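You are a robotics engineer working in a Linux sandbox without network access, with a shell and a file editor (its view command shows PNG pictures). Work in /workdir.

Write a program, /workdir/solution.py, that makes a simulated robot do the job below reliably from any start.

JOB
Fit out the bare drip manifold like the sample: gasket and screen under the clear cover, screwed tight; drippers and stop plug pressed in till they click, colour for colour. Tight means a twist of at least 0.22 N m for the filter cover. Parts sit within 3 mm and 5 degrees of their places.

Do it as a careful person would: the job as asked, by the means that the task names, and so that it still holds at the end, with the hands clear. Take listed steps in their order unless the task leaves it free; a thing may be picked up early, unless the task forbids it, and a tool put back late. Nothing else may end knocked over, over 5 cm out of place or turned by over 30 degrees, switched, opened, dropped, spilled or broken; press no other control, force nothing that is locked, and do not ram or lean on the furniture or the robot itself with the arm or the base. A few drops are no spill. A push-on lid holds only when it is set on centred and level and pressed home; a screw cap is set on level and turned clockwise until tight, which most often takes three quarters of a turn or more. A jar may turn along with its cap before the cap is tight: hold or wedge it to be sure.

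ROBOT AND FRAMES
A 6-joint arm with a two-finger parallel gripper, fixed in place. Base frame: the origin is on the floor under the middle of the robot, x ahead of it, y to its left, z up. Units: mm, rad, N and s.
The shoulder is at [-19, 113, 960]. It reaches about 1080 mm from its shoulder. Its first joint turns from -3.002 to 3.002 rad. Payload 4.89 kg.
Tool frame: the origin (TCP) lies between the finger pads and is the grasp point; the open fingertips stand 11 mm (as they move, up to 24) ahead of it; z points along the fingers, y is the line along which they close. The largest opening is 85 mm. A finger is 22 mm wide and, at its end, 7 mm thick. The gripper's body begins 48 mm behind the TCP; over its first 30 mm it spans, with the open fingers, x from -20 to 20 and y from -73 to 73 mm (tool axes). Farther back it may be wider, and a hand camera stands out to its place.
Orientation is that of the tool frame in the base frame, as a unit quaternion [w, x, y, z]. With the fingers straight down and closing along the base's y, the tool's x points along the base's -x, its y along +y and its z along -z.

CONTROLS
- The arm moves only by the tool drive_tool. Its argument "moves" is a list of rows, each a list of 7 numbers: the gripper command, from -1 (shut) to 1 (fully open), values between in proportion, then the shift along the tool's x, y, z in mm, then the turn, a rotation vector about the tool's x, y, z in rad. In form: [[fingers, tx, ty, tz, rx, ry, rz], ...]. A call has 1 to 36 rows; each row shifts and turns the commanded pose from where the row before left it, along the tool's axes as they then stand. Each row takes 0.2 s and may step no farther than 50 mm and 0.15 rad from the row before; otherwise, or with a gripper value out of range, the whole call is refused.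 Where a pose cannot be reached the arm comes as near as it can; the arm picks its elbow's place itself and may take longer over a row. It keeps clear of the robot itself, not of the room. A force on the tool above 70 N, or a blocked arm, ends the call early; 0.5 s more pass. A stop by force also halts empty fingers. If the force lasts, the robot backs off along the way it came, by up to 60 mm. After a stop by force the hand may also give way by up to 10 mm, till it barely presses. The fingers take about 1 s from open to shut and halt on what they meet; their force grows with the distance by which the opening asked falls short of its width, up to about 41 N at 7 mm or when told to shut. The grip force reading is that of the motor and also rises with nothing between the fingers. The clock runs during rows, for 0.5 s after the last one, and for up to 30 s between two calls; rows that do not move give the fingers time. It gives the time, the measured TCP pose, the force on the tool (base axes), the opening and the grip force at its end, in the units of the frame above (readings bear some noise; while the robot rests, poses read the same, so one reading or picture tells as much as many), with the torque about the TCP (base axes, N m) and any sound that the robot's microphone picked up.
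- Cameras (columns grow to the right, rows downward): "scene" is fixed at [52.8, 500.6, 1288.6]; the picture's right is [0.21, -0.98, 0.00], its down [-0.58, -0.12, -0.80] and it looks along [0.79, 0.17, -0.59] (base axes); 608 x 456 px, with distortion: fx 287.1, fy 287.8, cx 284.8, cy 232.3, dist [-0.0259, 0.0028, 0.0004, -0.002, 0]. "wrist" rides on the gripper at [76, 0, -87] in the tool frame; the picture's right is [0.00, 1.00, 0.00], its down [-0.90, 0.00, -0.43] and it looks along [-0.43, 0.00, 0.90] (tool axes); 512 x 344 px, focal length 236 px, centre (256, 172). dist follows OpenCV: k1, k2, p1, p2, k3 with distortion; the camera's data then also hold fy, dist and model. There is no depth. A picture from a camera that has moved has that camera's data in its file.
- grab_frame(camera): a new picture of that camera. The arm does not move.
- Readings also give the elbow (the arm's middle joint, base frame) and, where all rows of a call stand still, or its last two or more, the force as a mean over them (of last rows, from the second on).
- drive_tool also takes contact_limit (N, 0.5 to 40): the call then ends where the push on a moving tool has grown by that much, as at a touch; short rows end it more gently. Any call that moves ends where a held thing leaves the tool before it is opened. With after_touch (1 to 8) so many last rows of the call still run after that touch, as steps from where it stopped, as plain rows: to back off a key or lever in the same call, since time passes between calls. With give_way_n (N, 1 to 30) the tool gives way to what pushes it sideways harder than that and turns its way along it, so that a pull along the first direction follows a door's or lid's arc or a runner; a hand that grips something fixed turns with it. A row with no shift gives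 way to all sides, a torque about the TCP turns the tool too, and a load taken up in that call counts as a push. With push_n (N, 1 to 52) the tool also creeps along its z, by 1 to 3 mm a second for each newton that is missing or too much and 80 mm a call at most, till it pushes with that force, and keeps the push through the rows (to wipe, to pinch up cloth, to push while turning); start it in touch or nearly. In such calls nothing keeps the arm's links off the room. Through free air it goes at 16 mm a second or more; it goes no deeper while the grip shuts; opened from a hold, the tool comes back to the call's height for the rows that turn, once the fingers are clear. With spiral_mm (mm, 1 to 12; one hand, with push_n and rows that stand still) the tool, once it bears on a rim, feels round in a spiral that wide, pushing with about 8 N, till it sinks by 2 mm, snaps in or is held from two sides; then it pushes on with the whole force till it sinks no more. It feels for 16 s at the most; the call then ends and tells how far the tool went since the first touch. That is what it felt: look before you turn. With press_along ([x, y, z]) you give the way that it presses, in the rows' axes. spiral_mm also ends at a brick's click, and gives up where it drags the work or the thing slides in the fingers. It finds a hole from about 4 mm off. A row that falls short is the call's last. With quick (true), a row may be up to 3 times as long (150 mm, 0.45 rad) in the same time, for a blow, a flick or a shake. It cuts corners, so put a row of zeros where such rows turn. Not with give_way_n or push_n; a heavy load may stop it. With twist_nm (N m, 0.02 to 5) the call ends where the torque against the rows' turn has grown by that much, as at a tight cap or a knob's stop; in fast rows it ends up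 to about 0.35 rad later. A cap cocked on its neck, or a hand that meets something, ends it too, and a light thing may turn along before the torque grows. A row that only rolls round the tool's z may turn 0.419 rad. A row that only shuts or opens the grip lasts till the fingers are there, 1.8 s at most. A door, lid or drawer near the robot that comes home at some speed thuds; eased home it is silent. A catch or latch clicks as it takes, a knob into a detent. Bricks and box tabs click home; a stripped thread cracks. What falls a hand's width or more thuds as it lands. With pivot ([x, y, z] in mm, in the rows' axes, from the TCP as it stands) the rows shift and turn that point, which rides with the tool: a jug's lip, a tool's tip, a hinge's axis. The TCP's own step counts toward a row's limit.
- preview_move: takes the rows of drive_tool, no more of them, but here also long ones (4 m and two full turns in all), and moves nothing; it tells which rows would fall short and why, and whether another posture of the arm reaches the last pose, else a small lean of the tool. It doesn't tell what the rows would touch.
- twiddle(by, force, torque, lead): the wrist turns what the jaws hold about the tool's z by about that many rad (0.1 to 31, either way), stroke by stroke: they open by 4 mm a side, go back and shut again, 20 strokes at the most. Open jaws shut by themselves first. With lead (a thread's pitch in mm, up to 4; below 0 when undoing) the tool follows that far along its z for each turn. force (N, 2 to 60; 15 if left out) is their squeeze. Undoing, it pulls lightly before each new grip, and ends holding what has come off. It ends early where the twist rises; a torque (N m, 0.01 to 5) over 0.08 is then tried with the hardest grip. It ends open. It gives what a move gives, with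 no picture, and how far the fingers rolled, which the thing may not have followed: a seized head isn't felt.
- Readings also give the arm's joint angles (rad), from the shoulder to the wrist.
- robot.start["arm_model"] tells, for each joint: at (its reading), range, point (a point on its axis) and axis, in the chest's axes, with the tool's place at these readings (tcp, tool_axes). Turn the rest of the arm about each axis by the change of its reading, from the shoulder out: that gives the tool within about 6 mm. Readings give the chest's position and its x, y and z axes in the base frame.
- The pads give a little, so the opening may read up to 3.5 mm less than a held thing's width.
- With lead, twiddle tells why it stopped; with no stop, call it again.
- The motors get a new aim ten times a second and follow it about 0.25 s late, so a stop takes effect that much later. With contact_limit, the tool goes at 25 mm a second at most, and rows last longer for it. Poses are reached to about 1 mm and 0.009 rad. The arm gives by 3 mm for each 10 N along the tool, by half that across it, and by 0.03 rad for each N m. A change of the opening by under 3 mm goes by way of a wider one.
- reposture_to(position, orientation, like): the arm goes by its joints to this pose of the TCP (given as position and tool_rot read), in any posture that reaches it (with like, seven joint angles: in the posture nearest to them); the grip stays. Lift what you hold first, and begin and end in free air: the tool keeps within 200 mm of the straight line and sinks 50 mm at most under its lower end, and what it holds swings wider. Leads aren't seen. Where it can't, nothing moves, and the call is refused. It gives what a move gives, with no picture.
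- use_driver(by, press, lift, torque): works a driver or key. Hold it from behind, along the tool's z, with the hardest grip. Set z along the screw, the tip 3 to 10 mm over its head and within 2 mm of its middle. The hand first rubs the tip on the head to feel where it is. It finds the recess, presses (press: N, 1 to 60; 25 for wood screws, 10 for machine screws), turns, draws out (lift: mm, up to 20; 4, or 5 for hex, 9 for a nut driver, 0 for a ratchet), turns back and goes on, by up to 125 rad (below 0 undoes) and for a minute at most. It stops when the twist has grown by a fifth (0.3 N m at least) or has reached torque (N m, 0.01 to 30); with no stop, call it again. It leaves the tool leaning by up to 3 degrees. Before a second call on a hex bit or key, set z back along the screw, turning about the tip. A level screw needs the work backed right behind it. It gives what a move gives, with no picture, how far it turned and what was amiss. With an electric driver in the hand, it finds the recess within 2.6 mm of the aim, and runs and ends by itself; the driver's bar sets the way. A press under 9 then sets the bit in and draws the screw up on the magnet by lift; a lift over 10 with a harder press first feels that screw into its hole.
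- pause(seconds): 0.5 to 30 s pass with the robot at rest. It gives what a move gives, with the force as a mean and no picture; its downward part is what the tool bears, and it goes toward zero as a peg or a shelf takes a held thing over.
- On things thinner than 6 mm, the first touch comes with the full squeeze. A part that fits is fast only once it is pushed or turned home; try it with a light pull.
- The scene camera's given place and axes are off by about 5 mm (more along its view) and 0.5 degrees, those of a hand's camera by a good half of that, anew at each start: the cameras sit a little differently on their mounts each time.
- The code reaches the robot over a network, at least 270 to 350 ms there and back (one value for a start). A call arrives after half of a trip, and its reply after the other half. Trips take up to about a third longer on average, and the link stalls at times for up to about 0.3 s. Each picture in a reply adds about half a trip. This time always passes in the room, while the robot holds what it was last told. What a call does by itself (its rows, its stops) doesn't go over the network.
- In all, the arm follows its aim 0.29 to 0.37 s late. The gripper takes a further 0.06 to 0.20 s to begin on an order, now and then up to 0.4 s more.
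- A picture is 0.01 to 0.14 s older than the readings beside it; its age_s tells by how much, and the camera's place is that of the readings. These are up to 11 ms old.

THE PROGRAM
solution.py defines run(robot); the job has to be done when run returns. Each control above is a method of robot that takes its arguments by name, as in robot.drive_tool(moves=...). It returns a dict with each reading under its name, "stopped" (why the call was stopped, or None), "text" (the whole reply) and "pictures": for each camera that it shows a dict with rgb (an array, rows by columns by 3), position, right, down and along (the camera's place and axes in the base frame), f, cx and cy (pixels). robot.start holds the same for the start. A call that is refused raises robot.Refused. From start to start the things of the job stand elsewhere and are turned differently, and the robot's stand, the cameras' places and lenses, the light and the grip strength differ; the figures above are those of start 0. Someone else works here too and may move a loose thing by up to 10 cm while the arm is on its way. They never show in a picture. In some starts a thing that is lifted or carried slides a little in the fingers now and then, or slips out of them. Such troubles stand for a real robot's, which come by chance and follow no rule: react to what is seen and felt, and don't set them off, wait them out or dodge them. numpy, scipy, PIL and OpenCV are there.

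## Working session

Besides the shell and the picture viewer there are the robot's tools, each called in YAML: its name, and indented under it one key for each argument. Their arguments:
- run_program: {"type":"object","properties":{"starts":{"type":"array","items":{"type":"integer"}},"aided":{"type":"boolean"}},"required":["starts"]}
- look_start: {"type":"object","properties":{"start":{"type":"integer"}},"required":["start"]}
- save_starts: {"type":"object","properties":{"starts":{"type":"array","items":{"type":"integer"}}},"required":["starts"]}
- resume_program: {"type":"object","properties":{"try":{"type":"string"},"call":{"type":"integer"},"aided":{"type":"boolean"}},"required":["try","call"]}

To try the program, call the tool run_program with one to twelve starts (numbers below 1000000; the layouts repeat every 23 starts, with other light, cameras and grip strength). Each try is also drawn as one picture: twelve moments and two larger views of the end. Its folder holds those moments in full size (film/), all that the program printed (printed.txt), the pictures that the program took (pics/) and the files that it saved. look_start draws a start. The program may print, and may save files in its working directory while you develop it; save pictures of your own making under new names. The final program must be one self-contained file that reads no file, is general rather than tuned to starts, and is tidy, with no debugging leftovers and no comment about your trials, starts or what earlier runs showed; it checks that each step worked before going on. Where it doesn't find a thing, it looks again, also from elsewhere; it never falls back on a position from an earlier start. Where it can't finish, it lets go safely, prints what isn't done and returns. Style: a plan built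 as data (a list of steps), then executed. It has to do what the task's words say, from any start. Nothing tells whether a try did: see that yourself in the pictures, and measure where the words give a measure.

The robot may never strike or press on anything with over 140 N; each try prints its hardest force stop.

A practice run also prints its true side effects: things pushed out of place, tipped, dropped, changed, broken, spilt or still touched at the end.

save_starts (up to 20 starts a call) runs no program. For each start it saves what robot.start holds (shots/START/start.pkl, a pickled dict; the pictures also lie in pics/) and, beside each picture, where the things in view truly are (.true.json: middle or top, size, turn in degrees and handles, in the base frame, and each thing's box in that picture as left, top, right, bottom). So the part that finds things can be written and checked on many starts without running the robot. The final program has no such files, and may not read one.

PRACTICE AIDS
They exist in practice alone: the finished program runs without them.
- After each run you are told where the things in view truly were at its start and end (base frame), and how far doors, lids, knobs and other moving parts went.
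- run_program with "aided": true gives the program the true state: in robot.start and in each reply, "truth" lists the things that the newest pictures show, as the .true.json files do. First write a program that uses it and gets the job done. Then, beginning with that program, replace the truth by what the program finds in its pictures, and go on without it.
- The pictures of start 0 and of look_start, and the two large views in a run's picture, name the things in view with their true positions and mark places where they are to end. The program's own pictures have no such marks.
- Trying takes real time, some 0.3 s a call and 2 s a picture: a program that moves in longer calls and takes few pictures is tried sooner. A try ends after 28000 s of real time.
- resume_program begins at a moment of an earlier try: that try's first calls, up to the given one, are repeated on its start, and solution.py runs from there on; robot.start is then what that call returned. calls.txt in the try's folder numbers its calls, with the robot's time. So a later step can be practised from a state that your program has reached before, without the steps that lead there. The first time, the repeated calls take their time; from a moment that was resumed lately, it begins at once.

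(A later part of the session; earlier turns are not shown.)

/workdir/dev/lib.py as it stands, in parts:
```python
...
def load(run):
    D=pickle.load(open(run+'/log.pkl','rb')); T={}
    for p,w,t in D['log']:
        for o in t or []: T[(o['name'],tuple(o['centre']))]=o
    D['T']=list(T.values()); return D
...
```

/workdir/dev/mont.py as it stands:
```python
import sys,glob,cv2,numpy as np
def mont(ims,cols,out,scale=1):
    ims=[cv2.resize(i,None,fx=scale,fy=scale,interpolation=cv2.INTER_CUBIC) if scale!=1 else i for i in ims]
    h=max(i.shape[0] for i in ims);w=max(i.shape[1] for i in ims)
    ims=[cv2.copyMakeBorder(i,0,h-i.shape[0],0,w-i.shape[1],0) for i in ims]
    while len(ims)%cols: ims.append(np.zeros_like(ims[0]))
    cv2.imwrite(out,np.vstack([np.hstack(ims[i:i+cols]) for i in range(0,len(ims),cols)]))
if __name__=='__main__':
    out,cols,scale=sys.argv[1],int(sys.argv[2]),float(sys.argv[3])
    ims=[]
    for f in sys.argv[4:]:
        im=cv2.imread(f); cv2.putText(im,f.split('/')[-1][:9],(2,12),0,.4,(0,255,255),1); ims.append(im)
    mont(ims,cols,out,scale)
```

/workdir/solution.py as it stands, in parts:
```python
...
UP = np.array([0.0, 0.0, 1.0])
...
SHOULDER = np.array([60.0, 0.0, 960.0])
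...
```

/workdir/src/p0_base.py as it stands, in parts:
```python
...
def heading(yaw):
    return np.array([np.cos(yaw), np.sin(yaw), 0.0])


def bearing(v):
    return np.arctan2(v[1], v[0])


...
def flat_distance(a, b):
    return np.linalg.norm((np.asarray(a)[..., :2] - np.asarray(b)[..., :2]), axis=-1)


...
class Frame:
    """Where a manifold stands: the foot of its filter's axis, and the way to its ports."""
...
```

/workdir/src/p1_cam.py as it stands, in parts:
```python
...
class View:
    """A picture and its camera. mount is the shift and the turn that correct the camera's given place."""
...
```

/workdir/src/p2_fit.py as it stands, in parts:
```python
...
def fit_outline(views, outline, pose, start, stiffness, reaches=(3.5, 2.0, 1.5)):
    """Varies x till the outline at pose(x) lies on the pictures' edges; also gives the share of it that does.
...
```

View /workdir/v/a.png

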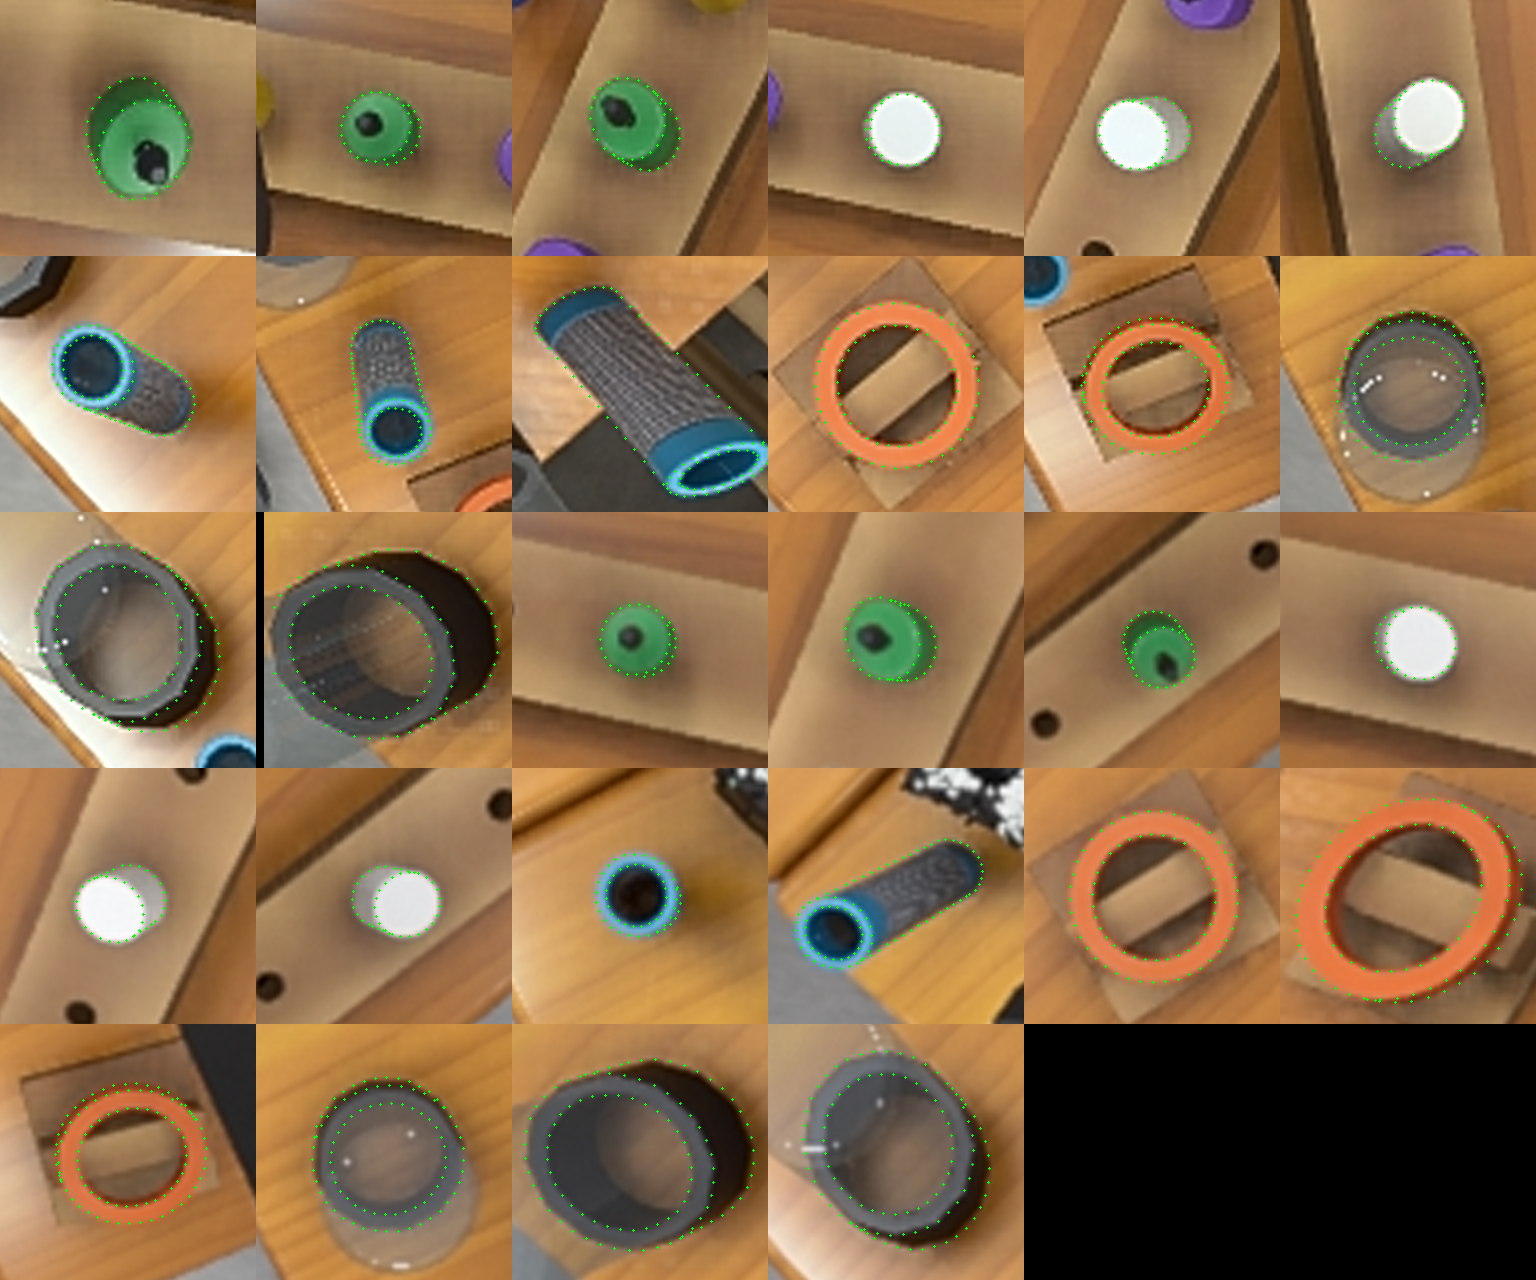

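```bash
cd /workdir/dev; cat > t8.py <<'E'
from lib import *
np.set_printoptions(suppress=True,linewidth=200)
cal=pickle.load(open('cal.pkl','rb')); cand=pickle.load(open('cand.pkl','rb'))
I=np.eye(3)
for r,(m,o,y) in cal.items():
    D=load(r); V=[View(p,m,w) for p,w,t in D['log']][-12:]; F=Frame(o,y); C=cand[r]; E=[];P=[]
    for name,shape,keys,top,rad in (('dripper',DRIPPER,['d24','d28'],24,5.3),('stop plug',PLUG,['d24','d28'],24,5.3),('filter screen',SCREEN,['scr'],58,9.2),('gasket',GASKET,['g'],4,22),('filter cover',COVER,['c'],14,21.5)):
        for t in [t for t in D['T'] if t['name']==name]:
            p,s=max([(p,s) for k in keys for p,s in C[k] if flat_distance(p,t['centre'])<4],key=lambda a:a[1])
            x,sh=fit_outline(V,shape.outline,lambda x:(x,I),p-top*UP,[.05,.05,.05])
            E.append(x[:2]-t['centre'][:2]);P.append(x[:2])
    E=np.array(E);P=np.array(P); a=bearing(o-SHOULDER); Rm=np.array([heading(a),heading(a+np.pi/2)])[:,:2]
    print(r[-2:],'rad/tan',(Rm@E.mean(0)).round(1),'xy',E.mean(0).round(1),'sd',E.std(0).round(2),'mount',m[:3].round(1),np.degrees(m[3:]).round(2))
E
python3 t8.py
```

```text
23 rad/tan [ 0.9 -1.5] xy [ 1.7 -0. ] sd [0.5 0.4] mount [ 3.3 -1.1  2.4] [-0.12  0.32 -0.14]
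24 rad/tan [1.3 0.7] xy [-0.4  1.4] sd [0.42 0.6 ] mount [-0.  -0.4 -6.5] [ 0.03 -0.07 -0.3 ]
25 rad/tan [-1.6  0.8] xy [-0.8 -1.6] sd [0.3  0.21] mount [-0.3 -1.1 -1.7] [-0.16 -0.2   0.19]
26 rad/tan [-1.7 -0.9] xy [ 0.4 -1.9] sd [0.26 0.23] mount [-2.3 -2.1  1. ] [-0.15  0.15 -0.32]
27 rad/tan [0.3 1.4] xy [-0.9  1.1] sd [0.57 0.44] mount [ 5.7 -0.1 -1.6] [-0.03  0.17  0.4 ]
28 rad/tan [-1.7 -0.4] xy [ 0.2 -1.8] sd [0.56 0.98] mount [-0.3 -1.5 -9. ] [0.3  0.03 0.45]
29 rad/tan [-1.7  0.2] xy [-0.9 -1.4] sd [0.45 0.62] mount [ 0.8 -1.1  1. ] [0.12 0.07 0.26]
30 rad/tan [0.8 1.7] xy [-0.9  1.7] sd [0.17 0.26] mount [ 0.5  1.2 -4.5] [0.1  0.24 0.15]
31 rad/tan [-1.1 -1. ] xy [ 0.6 -1.4] sd [0.43 0.27] mount [0.8 2.3 3.5] [ 0.09 -0.19  0.03]
32 rad/tan [-0.7  1.4] xy [-1.5  0.5] sd [0.73 0.62] mount [-2.8 -0.6 -4.3] [ 0.12 -0.23  0.35]
33 rad/tan [-1.1 -0.3] xy [ 0.1 -1.2] sd [1.23 1.32] mount [-0.2  0.6  1.4] [-0.07  0.1  -0.14]
34 rad/tan [1.6 0.3] xy [-0.2  1.6] sd [0.29 0.38] mount [-2.1 -0.2 -0.5] [-0.16 -0.16  0.27]
35 rad/tan [1.2 1.3] xy [-0.6  1.7] sd [0.25 0.33] mount [-2.6 -1.9  3.4] [-0.28  0.2  -0.12]
36 rad/tan [ 0.9 -1.8] xy [2.  0.2] sd [0.38 0.36] mount [-2.3 -2.4 -1.2] [ 0.24  0.08 -0.09]
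37 rad/tan [-1.7  0.6] xy [-1.2 -1.3] sd [0.41 0.93] mount [-1.   0.6  2. ] [ 0.13 -0.49  0.28]
38 rad/tan [-1.5  0.2] xy [-0.5 -1.4] sd [0.31 0.18] mount [-1.9 -1.   2.7] [0.01 0.17 0.28]
39 rad/tan [-1.3  1.7] xy [-1.3  1.7] sd [0.86 0.62] mount [ 0.5 -1.  -0.5] [-0.15 -0.04  0.26]
40 rad/tan [1.4 0.6] xy [ 1.2 -0.9] sd [0.77 0.57] mount [-0.5  2.2  5.2] [0.05 0.04 0.03]
41 rad/tan [1.2 0.4] xy [-0.1  1.3] sd [0.5  0.72] mount [ 1.1  0.3 -2.7] [-0.2  -0.18  0.37]
42 rad/tan [-1.2  0.4] xy [-0.7 -1.1] sd [0.62 0.86] mount [1.7 0.1 0.1] [ 0.26 -0.22  0.47]
43 rad/tan [-1.1 -0.2] xy [-0.1 -1.1] sd [0.3  0.31] mount [ 0.3 -2.9 -6.8] [0.   0.05 0.12]
44 rad/tan [-0.3 -1.8] xy [ 1.7 -0.6] sd [0.27 0.51] mount [-0.1 -1.2 -2.8] [ 0.05  0.44 -0.2 ]
45 rad/tan [1.6 1. ] xy [1.8 0.5] sd [0.41 0.43] mount [ 0.8 -2.7 -2.3] [0.05 0.05 0.04]
```

```bash
cd /workdir; ls; ls src dev; wc -l src/*; cat src/p0_base.py src/p1_cam.py
```

```text
all.txt
dev
pics
runs
shots
solution.py
src
start0
v
dev:
base.py
cal.pkl
cand.pkl
lib.py
meas.py
meas2.py
meas3.py
meas4.py
mont.py
show.py
t1.py
t2.py
t3.py
t4.py
t5.py
t6.py
t7.py
t8.py
t_scene.py
x17.npy

src:
p0_base.py
p1_cam.py
p2_fit.py
p3_parts.py
p4_arm.py
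p5_job.py
t_collect.py
  103 src/p0_base.py
  106 src/p1_cam.py
  222 src/p2_fit.py
   60 src/p3_parts.py
  115 src/p4_arm.py
   68 src/p5_job.py
   19 src/t_collect.py
  693 total
"""Fits out a bare drip manifold like the sample beside it.

Units are mm, rad and N; places are in the robot's base frame.
"""
from dataclasses import dataclass, field
from functools import cache

import cv2
import numpy as np
from scipy import ndimage
from scipy.optimize import least_squares, linear_sum_assignment
from scipy.spatial import cKDTree
from scipy.spatial.transform import Rotation

UP = np.array([0.0, 0.0, 1.0])

# The manifold: heights over the table, lengths from the filter's axis along the row of ports.
USUAL_TABLE = 740.0
PORTS = 56.0 + 24.0 * np.arange(7)
PORT_RADIUS, DECK = 3.3, 33.8
BORE_RADIUS, NECK_RADIUS, NECK_TOP, HOUSING_RADIUS = 11.25, 18.0, 49.0, 27.7
BASE_SPAN, BASE_HALF_WIDTH, BASE_TOP = (-33.5, 213.3), 34.7, 11.0
BAR_END, BAR_HALF_WIDTH = 211.8, 13.0

# The hand's camera, in the tool frame.
CAMERA_AT = np.array([76.0, 0.0, -87.0])
CAMERA_AXES = np.array([[0.0, 1.0, 0.0], [-0.9023, 0.0, -0.4311], [-0.4311, 0.0, 0.9023]]).T
LINE_OF_SIGHT = np.array([-0.267, 0.0, 0.964])  # through the part of the picture that the fingers never hide

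# The arm.
SHOULDER = np.array([60.0, 0.0, 960.0])
TOOL_LENGTH, WRIST_OFFSET, WRIST_LINK, LONGEST_STRETCH, ROLL_LIMIT = 242.0, 134.0, 100.0, 806.0, 3.0
WIDE_OPEN = 85.0
HEADROOM = 112.0  # over the table: clear of all that stands round the work


class Setback(Exception):
    """A step has not worked; it may be tried afresh."""


# ---------------------------------------------------------------- geometry

def unit(v):
    return v / np.linalg.norm(v, axis=-1, keepdims=True)


def heading(yaw):
    return np.array([np.cos(yaw), np.sin(yaw), 0.0])


def bearing(v):
    return np.arctan2(v[1], v[0])


def wrap(angle):
    return (angle + np.pi) % (2 * np.pi) - np.pi


def turned(rotvec):
    return Rotation.from_rotvec(rotvec).as_matrix()


def flat_distance(a, b):
    return np.linalg.norm((np.asarray(a)[..., :2] - np.asarray(b)[..., :2]), axis=-1)


def at_height(point, z):
    return np.array([point[0], point[1], z])


def tool_axes(yaw, pitch):
    """Fingers down, the camera behind them as seen along yaw; pitch lifts the camera over the fingers."""
    c, s, cp, sp = np.cos(yaw), np.sin(yaw), np.cos(pitch), np.sin(pitch)
    return np.array([[-c * cp, -s, -c * sp], [-s * cp, c, -s * sp], [sp, 0.0, -cp]])


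def yaw_and_pitch(axes):
    return np.arctan2(-axes[0, 1], axes[1, 1]), np.arctan2(axes[2, 0], -axes[2, 2])


def circle(centre, radius, count=32):
    """Points round a level circle, and its tangents there."""
    angles = np.arange(count) * 2 * np.pi / count
    outward = np.c_[np.cos(angles), np.sin(angles), np.zeros(count)]
    return centre + radius * outward, np.cross(UP, outward)


@dataclass
class Frame:
    """Where a manifold stands: the foot of its filter's axis, and the way to its ports."""
    origin: np.ndarray
    yaw: float

    @property
    def pose(self):
        return self.origin, np.array([heading(self.yaw), heading(self.yaw + np.pi / 2), UP]).T

    def at(self, along, left=0.0, up=0.0):
        return self.origin + np.stack(np.broadcast_arrays(along, left, up), -1) @ self.pose[1].T

    def local(self, points):
        return (points - self.origin) @ self.pose[1]


# ---------------------------------------------------------------- pictures

class View:
    """A picture and its camera. mount is the shift and the turn that correct the camera's given place."""

    def __init__(self, picture, mount=None, opening=None):
        self.rgb = np.asarray(picture["rgb"], np.float32)
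        self.size = np.array(self.rgb.shape[1::-1])
        left, _, right = np.linalg.svd(np.array([picture[k] for k in ("right", "down", "along")]).T)
        self.given_axes, self.given_place = left @ right, np.array(picture["position"], float)
        self.focal = np.array([picture["f"], picture.get("fy", picture["f"])])
        self.centre = np.array([picture["cx"], picture["cy"]]) - 0.5
        self.distortion = picture.get("dist")
        self.hidden = np.zeros(self.rgb.shape[:2], bool) if opening is None else self.finger_mask(opening)
        self.correct(np.zeros(6) if mount is None else mount)
        self.grain = cache(lambda: edge_grain(self.rgb))

    def correct(self, mount):
        self.place = self.given_place + self.given_axes @ mount[:3]
        self.axes = self.given_axes @ turned(mount[3:])

    def finger_mask(self, opening):
        mask = np.zeros(self.rgb.shape[:2], np.uint8)
        gap, top = 0.95 * opening - 8, np.interp(opening, [16, 51, 85], [176, 180, 192])
        for side in (-1, 1):
            outline = [(gap, top), (gap + 42, top), (gap + 95, 245), (gap + 190, 285), (260, 300), (260, 400),
                       (0, 400), (0, 318), (gap + 22, 318), (gap + 22, 275), (gap, 250)]
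            cv2.fillPoly(mask, [np.int32([(self.centre[0] + side * u, v) for u, v in outline])], 1)
        return mask.astype(bool)

    def project(self, points):
        local = (points - self.place) @ self.axes
        xy = local[..., :2] / np.maximum(local[..., 2:], 1e-3)
        if self.distortion is not None:
            r2 = np.minimum((xy ** 2).sum(-1, keepdims=True), 4.0)
            xy = xy * (1 + self.distortion[0] * r2 + self.distortion[1] * r2 ** 2)
        return xy * self.focal + self.centre

    def on_plane(self, pixels, z):
        xy = (pixels - self.centre) / self.focal
        rays = np.concatenate([xy, np.ones_like(xy[..., :1])], -1) @ self.axes.T
        return self.place + rays * (z - self.place[2]) / rays[..., 2:]

    def shows(self, pixels, margin=2):
        inside = ((pixels >= margin) & (pixels < self.size - 1 - margin)).all(-1)
        index = np.where(inside[..., None], pixels, 0).astype(int)
        return inside & ~self.hidden[index[..., 1], index[..., 0]]

    def sample(self, pixels, image=None):
        image = self.rgb if image is None else image
        grid = np.clip(pixels, -10, 5000).astype(np.float32).reshape(-1, 2)
        count = len(grid)
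        grid = np.resize(grid, (count // 256 + 1, 256, 2))
        values = cv2.remap(image, grid, None, cv2.INTER_LINEAR, borderMode=cv2.BORDER_REPLICATE)
        return values.reshape(-1, *image.shape[2:])[:count].reshape(*pixels.shape[:-1], *image.shape[2:])

    def colours(self, points):
        """The colours that the picture has at these places, and whether it shows them."""
        pixels = self.project(points)
        return self.sample(pixels), self.shows(pixels)


def edge_grain(rgb):
    """The direction of the edge at each pixel as the cosine and sine of twice its normal's angle; 0 where plain."""
    smooth = cv2.GaussianBlur(np.sqrt(rgb + 8), (0, 0), 0.7)
    gx, gy = (cv2.Sobel(smooth, -1, *order, scale=1 / 8) for order in ((1, 0), (0, 1)))
    energy = (gx * gx + gy * gy).sum(-1) + 0.3 ** 2
    return np.stack([(gx * gx - gy * gy).sum(-1) / energy, 2 * (gx * gy).sum(-1) / energy], -1)


def level_grid(centre, half, step, z):
    """A square of points at height z."""
    ticks = np.arange(-half, half + step / 2, step)
    x, y = np.meshgrid(centre[0] + ticks, centre[1] + ticks)
    return np.stack([x, y, np.full_like(x, z)], -1)


def hue_saturation_value(rgb):
    hsv = cv2.cvtColor(np.asarray(rgb, np.float32).reshape(-1, 1, 3), cv2.COLOR_RGB2HSV)
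    return np.moveaxis(hsv.reshape(np.shape(rgb)), -1, 0)


def is_wood(rgb):
    hue, saturation, value = hue_saturation_value(rgb)
    return (hue > 14) & (hue < 46) & (saturation > 0.42) & (value > 70)


def peaks(score, spacing, count):
    """Indices of the highest local maxima, the best first."""
    found = np.argwhere((score == ndimage.maximum_filter(score, spacing)) & (score > 0))
    return [tuple(i) for i in found[np.argsort(-score[tuple(found.T)])[:count]]]


def likely_spots(view, hand):
    """Dark patches on wood within reach, as the fixed camera shows them; those near the hand come first."""
    grid = level_grid((0, 0), 1200, 8, USUAL_TABLE + 15)
    rgb, shown = view.colours(grid)
    wood = is_wood(rgb) & shown
    dark = shown & ~wood & (rgb.max(-1) < 0.55 * np.median(rgb[wood].max(-1) if wood.any() else 200))
    share = lambda mask, mm: ndimage.gaussian_filter(mask.astype(float), mm / 8)
    score = np.minimum(share(dark, 60), 0.4) * share(wood, 130) / (share(shown, 130) + 0.1)
    score *= np.abs(flat_distance(grid, SHOULDER) - 750) < 200
    score *= np.exp(-wrap(np.arctan2(grid[..., 1], grid[..., 0]) - bearing(hand)) ** 2 / 2)
    return [grid[i] for i in peaks(score, 31, 3)]
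```

```bash
cd /workdir; cat src/p2_fit.py src/p3_parts.py
```

```text
# ---------------------------------------------------------------- outlines and their fit to pictures

def segment(a, b, count):
    """Points along a line, and its tangents there."""
    a, b = np.array(a, float), np.array(b, float)
    return a + (np.arange(count)[:, None] + 0.5) / count * (b - a), np.tile(unit(b - a), (count, 1))


def joined(curves):
    return tuple(np.vstack(arrays) for arrays in zip(*curves))


def edges_near(view, points, tangents, reach):
    """The picture's edges within reach pixels of an outline: their pixels, normals and whether there is one."""
    pixels = view.project(points)
    along = view.project(points + 0.1 * tangents) - pixels
    along /= np.linalg.norm(along, axis=1, keepdims=True) + 1e-9
    normals = along[:, ::-1] * [1, -1]
    steps = np.arange(-reach - 1.5, reach + 1.6, 0.25)
    profile = np.mean([view.sample(pixels[:, None] + steps[:, None] * normals[:, None] + k * along[:, None])
                       for k in (-0.7, 0, 0.7)], axis=0)
    slope = np.linalg.norm(ndimage.gaussian_filter1d(profile, 2, axis=1, order=1), axis=2) * 4
    clear = slope > 2.0 + 0.025 * profile.mean(2)
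    crest = clear & (slope >= np.roll(slope, 1, 1)) & (slope > np.roll(slope, -1, 1)) & (np.abs(steps) <= reach)
    best = (crest * np.sqrt(slope) * np.exp(-(steps / reach) ** 2)).argmax(1)
    before, top, after = (slope[np.arange(len(best)), best + k] for k in (-1, 0, 1))
    offset = steps[best] + 0.125 * (after - before) / np.maximum(2 * top - before - after, 1e-6)
    return pixels + offset[:, None] * normals, normals, crest.any(1) & view.shows(pixels)


def seen_outline(view, outline, origin, axes):
    """What the view can show of a thing's outline, in the thing's own frame."""
    points, tangents = outline((view.place - origin) @ axes)
    shown = view.shows(view.project(origin + points @ axes.T))
    return points[shown], tangents[shown]


def fit_outline(views, outline, pose, start, stiffness, reaches=(3.5, 2.0, 1.5)):
    """Varies x till the outline at pose(x) lies on the pictures' edges; also gives the share of it that does.

    stiffness holds each number of x to its start, in pixels for each of its units.
    """
    x = start = np.array(start, float)
    stiffness = np.asarray(stiffness, float)
    for reach in reaches:
        (origin, axes), matches, total = pose(x), [], 0
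        for view in views:
            points, tangents = seen_outline(view, outline, origin, axes)
            if len(points):
                pixels, normals, found = edges_near(view, origin + points @ axes.T, tangents @ axes.T, reach)
                matches.append((view, points[found], pixels[found], normals[found]))
                total += len(points)
        if not matches:
            return x, 0.0

        def misses(y):
            origin, axes = pose(y)
            return np.concatenate([((view.project(origin + points @ axes.T) - pixels) * normals).sum(1)
                                   for view, points, pixels, normals in matches])

        x = least_squares(lambda y: np.r_[misses(y), (y - start) * stiffness], x, loss="cauchy",
                          f_scale=0.25 * reach, x_scale="jac", max_nfev=12).x
    return x, (np.abs(misses(x)) < 0.8).sum() / max(total, 20)


def best_shift(views, outline, origin, axes, span):
    """The level shift, up to span each way, that lays the outline on the most edges."""
    shifts = level_grid((0, 0), span, 1.0, 0.0).reshape(-1, 3)
    score = -1e-3 * np.linalg.norm(shifts, axis=1)
    for view in views:
        points, tangents = seen_outline(view, outline, origin, axes)
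        points, tangents = origin + points @ axes.T, tangents @ axes.T
        along = view.project(points + 0.1 * tangents) - view.project(points)
        angle = 2 * np.arctan2(along[:, 1], along[:, 0]) + np.pi
        pixels = view.project(points + shifts[:, None])
        grain = view.sample(pixels, view.grain())
        score += ((grain[..., 0] * np.cos(angle) + grain[..., 1] * np.sin(angle)) * view.shows(pixels)).sum(1)
    return shifts[score.argmax()]


def ring_score(views, grid, radii):
    """For each point of a level grid, how well edges run round it at these radii in all views; 1 at best."""
    step = grid[0, 1, 0] - grid[0, 0, 0]
    total, count = 0.0, 0.0
    for view in views:
        rgb, shown = view.colours(grid)
        shown = ndimage.binary_erosion(shown, iterations=2)
        total, count = total + edge_grain(rgb) * shown[..., None], count + shown
    total /= np.maximum(count, min(len(views), 2))[..., None]
    ring = level_grid((0, 0), step * np.ceil(max(radii) / step + 2), step, 0.0)
    weight = sum(np.exp(-((np.hypot(ring[..., 0], ring[..., 1]) - radius) / step) ** 2) for radius in radii)
    angle = 2 * np.arctan2(ring[..., 1], ring[..., 0])
    return sum(cv2.filter2D(total[..., k], -1, weight * wave(angle) / weight.sum())
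               for k, wave in enumerate((np.cos, np.sin)))


# ---------------------------------------------------------------- the manifolds in pictures

def manifold_outline(eye, empty=range(len(PORTS)), open_filter=True):
    """The edges of a manifold that show from eye, in the manifold's frame."""
    (near, far), wide, bar = BASE_SPAN, BASE_HALF_WIDTH, BAR_HALF_WIDTH
    curves = [circle([PORTS[k], 0, DECK], PORT_RADIUS, 14) for k in empty]
    curves += [segment([35, v, DECK], [BAR_END, v, DECK], 22) for v in (-bar, bar)]
    curves += [segment([BAR_END, -bar, DECK], [BAR_END, bar, DECK], 8)]
    curves += [segment([near, v, z], [far, v, z], 30) for v in (-wide, wide) for z in [BASE_TOP * ((eye[1] - v) * v < 0)]]
    curves += [segment([u, -wide, z], [u, wide, z], 12) for u in (near, far) for z in [BASE_TOP * ((eye[0] - u) * u < 0)]]
    rims = [(BORE_RADIUS, NECK_TOP), (NECK_RADIUS, NECK_TOP), (HOUSING_RADIUS, DECK)] if open_filter else []
    points, tangents = joined(curves + [circle([0, 0, z], radius) for radius, z in rims])
    visible = np.ones(len(points), bool)
    for z in np.r_[14.0, 23.0, np.arange(DECK - 1, NECK_TOP if open_filter else 98, 7)]:
        u, v, _ = (points + (eye - points) * (z - points[:, 2:]) / (eye[2] - points[:, 2:])).T
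        radius = HOUSING_RADIUS if z < DECK else NECK_RADIUS if open_filter else 24.5
        solid = (np.hypot(u, v) < radius) | (z < DECK) & (np.abs(v) < bar + 1) & (u > 0) & (u < far + 1)
        visible &= ~solid | (points[:, 2] > z)
    return points[visible], tangents[visible]


def fit_manifold(views, frame, span=0.0, outline=manifold_outline):
    """The manifold's place near the given one, and the share of its outline that the pictures bear out."""
    def placed(x):
        return Frame(at_height(x[:2], frame.origin[2]) - 90 * heading(x[2]), x[2])

    middle = frame.at(90) + (best_shift(views, outline, *frame.pose, span) if span else 0)
    x, share = fit_outline(views, outline, lambda x: placed(x).pose, [*middle[:2], frame.yaw], [0.05, 0.05, 3])
    return placed(x), share


def dark_bars(view, table):
    """The middles of long dark things that lie on wood."""
    grid = level_grid(view.on_plane(view.centre, table), 700, 5, table + 15)
    rgb, shown = view.colours(grid)
    wood = is_wood(rgb) & shown
    if wood.mean() < 0.005:
        return []
    dark = shown & ~is_wood(rgb) & (rgb.max(-1) < 0.65 * np.median(rgb[wood].max(-1)))
    patch = level_grid((0, 0), 170, 5, 0.0)
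    score = 0.0
    for yaw in np.radians(np.arange(0, 180, 12)):
        u, v, _ = np.abs(np.moveaxis(Frame(np.zeros(3), yaw).local(patch), -1, 0))
        inside, around = (u < 120) & (v < 30), (u < 155) & (v < 62) & ((u > 132) | (v > 42))
        share = lambda mask, area: (cv2.filter2D(np.float32(mask), -1, area / area.sum()) /
                                    np.maximum(cv2.filter2D(np.float32(shown), -1, area / area.sum()), 0.7))
        score = np.maximum(score, share(dark, inside) ** 2 * np.minimum(share(wood, around), 0.6))
    return [grid[i] for i in peaks(score - 0.12, 41, 2)]


def holes(view, around, z):
    """The middles of port-sized dark spots at height z."""
    grid = level_grid(around, 230, 0.8, z)
    rgb, shown = view.colours(grid)
    light = cv2.GaussianBlur(np.log(rgb.mean(-1) + 12), (0, 0), 1.6)
    rim = np.round(circle(np.zeros(3), 7.5, 12)[0][:, :2]).astype(int)
    depth = np.min([np.roll(light, step, (0, 1)) for step in rim], axis=0) - light
    return np.reshape([grid[i] for i in peaks((depth - 0.15) * shown, 11, 60)], (-1, 3))


def rows_of_seven(points, slack):
    """Yields the indices of seven points that are lined up like ports, in both directions."""
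    if len(points) < len(PORTS):
        return
    tree, length = cKDTree(points[:, :2]), PORTS[-1] - PORTS[0]
    for first, last in np.argwhere(np.abs(flat_distance(points[:, None], points) - length) < slack * length):
        off, index = tree.query(np.linspace(points[first, :2], points[last, :2], len(PORTS)))
        if off.max() < 2.5:
            yield index


def frame_of_row(points, table):
    yaw = bearing(points[-1] - points[0])
    return Frame(at_height(points.mean(0) - PORTS.mean() * heading(yaw), table), yaw)


def right_way_round(views, frame):
    """How much darker it is round the filter than beyond the last port."""
    def dark_share(along):
        dark = []
        for view in views:
            rgb, shown = view.colours(frame.at(*np.meshgrid(along, np.linspace(-28, 28, 9)), BASE_TOP))
            dark += list((~is_wood(rgb) & (rgb.max(-1) < 150))[shown])
        return np.mean(dark) if len(dark) > 10 else 0.5

    return dark_share(np.linspace(-28, 30, 9)) - dark_share(np.linspace(228, 285, 9))


def find_bare_manifold(view, around, table):
    """The manifold with seven empty ports; their spacing in the picture tells its height."""
    points, fits = holes(view, around, table + DECK), []
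    for index in rows_of_seven(points, 0.12):
        row = points[index]
        row = view.place + (row - view.place) * (PORTS[-1] - PORTS[0]) / flat_distance(row[0], row[-1])
        fits.append(fit_manifold([view], frame_of_row(row, row[0, 2] - DECK)))
    frame, share = max(fits, key=lambda fit: fit[1] + right_way_round([view], fit[0]), default=(None, 0.0))
    return frame if share > 0.5 else None


def calibrate(views, frame):
    """The camera's true mount and the manifold's true place, from several views of it."""
    found = [(view, find_bare_manifold(view, frame.at(100), frame.origin[2])) for view in views]
    found = [(view, own) for view, own in found if own and flat_distance(own.origin, frame.origin) < 22]
    if len(found) < 4:
        raise Setback("too few views show the bare manifold")
    marks = ([0, 0, 0, PORTS[0], PORTS[-1], 200, 200], [-30, 0, 30, 0, 0, -30, 30], [11, 49, 11, 34, 34, 11, 11])
    seen = [(view, view.project(own.at(*marks))) for view, own in found]
    stiffness = [0.05] * 3 + [25] * 3 + [0.001] * 4

    def placed(x):
        for view, _ in seen:
            view.correct(x[:6])
        return Frame(x[6:9], x[9])

    def misses(x):
        points = placed(x).at(*marks)
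        return np.concatenate([(view.project(points) - pixels).ravel() for view, pixels in seen])

    start = np.r_[np.zeros(6), frame.origin, frame.yaw]
    x = least_squares(lambda x: np.r_[misses(x), (x - start) * stiffness], start, loss="soft_l1", x_scale="jac").x
    x, share = fit_outline([view for view, _ in seen], manifold_outline, lambda x: placed(x).pose, x, stiffness)
    if share < 0.5:
        raise Setback("the views of the manifold do not agree")
    return x[:6], Frame(x[6:9], x[9])


# ---------------------------------------------------------------- the parts in pictures

@dataclass(frozen=True)
class Shape:
    """A round part. Heights count from its foot; drums are (radius, bottom, top), rims (radius, height)."""
    drums: tuple
    rims: tuple = ()
    blurred: tuple = ()  # drums that hide what is behind them but have no sharp outline

    def outline(self, eye):
        """The edges that show from eye, in the part's frame."""
        curves, off_axis = [], max(np.hypot(*eye[:2]), 1e-6)
        for radius, bottom, top in self.drums:
            for z, open_to_view in ((bottom, eye[2] < bottom), (top, eye[2] > top)):
                points, tangents = circle([0, 0, z], radius, int(16 + radius))
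                facing = open_to_view | (points[:, :2] @ eye[:2] > radius ** 2)
                curves.append((points[facing], tangents[facing]))
            if off_axis > radius + 0.2 * abs(eye[2]):
                for side in (-1, 1):
                    foot = radius * heading(bearing(eye) + side * np.arccos(radius / off_axis))
                    curves.append(segment(foot + bottom * UP, foot + top * UP, int(1 + (top - bottom) / 4)))
        curves += [circle([0, 0, z], radius, int(16 + radius)) for radius, z in self.rims if (eye[2] > z) == (z > 0)]
        points, tangents = joined(curves)
        rays = points[:, None] + unit(eye - points)[:, None] * np.arange(1.5, 40, 1.5)[:, None]
        spread, height = np.hypot(rays[..., 0], rays[..., 1]), rays[..., 2]
        hidden = np.zeros(len(points), bool)
        for radius, bottom, top in self.drums + self.blurred:
            hidden |= ((spread < radius - 0.3) & (height > bottom) & (height < top)).any(1)
        return points[~hidden], tangents[~hidden]


DRIPPER = Shape(drums=((7.7, 10, 24),), blurred=((3.0, 24, 36),))
PLUG = Shape(drums=((7.7, 10, 24),))
GASKET = Shape(drums=((25.5, 0, 4),), rims=((18.75, 4),))
SCREEN = Shape(drums=((10.5, 0, 58),), rims=((7.85, 58), (7.85, 0)))
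COVER = Shape(drums=((24.3, 0, 14),), rims=((18.5, 14),))


def tint(rgb):
    """A colour's hue and saturation as a point in the unit disc."""
    hue, saturation, _ = hue_saturation_value(rgb)
    return saturation[..., None] * np.stack([np.cos(np.radians(hue)), np.sin(np.radians(hue))], -1)


def ring_colour(views, centre, radius):
    """The colour that the views mostly show round a level circle."""
    points, colours = circle(centre, radius, 16)[0], []
    for view in views:
        rgb, shown = view.colours(points)
        if shown.mean() > 0.6:
            colours.append(np.median(rgb[shown], axis=0))
    return np.median(colours, axis=0) if colours else np.zeros(3)


def ring_candidates(views, around, half, z, radii, count):
    grid = level_grid(around, half, 1.2, z)
    score = ring_score(views, grid, radii)
    return [(grid[i], score[i]) for i in peaks(score - 0.12, 9, count)]
```

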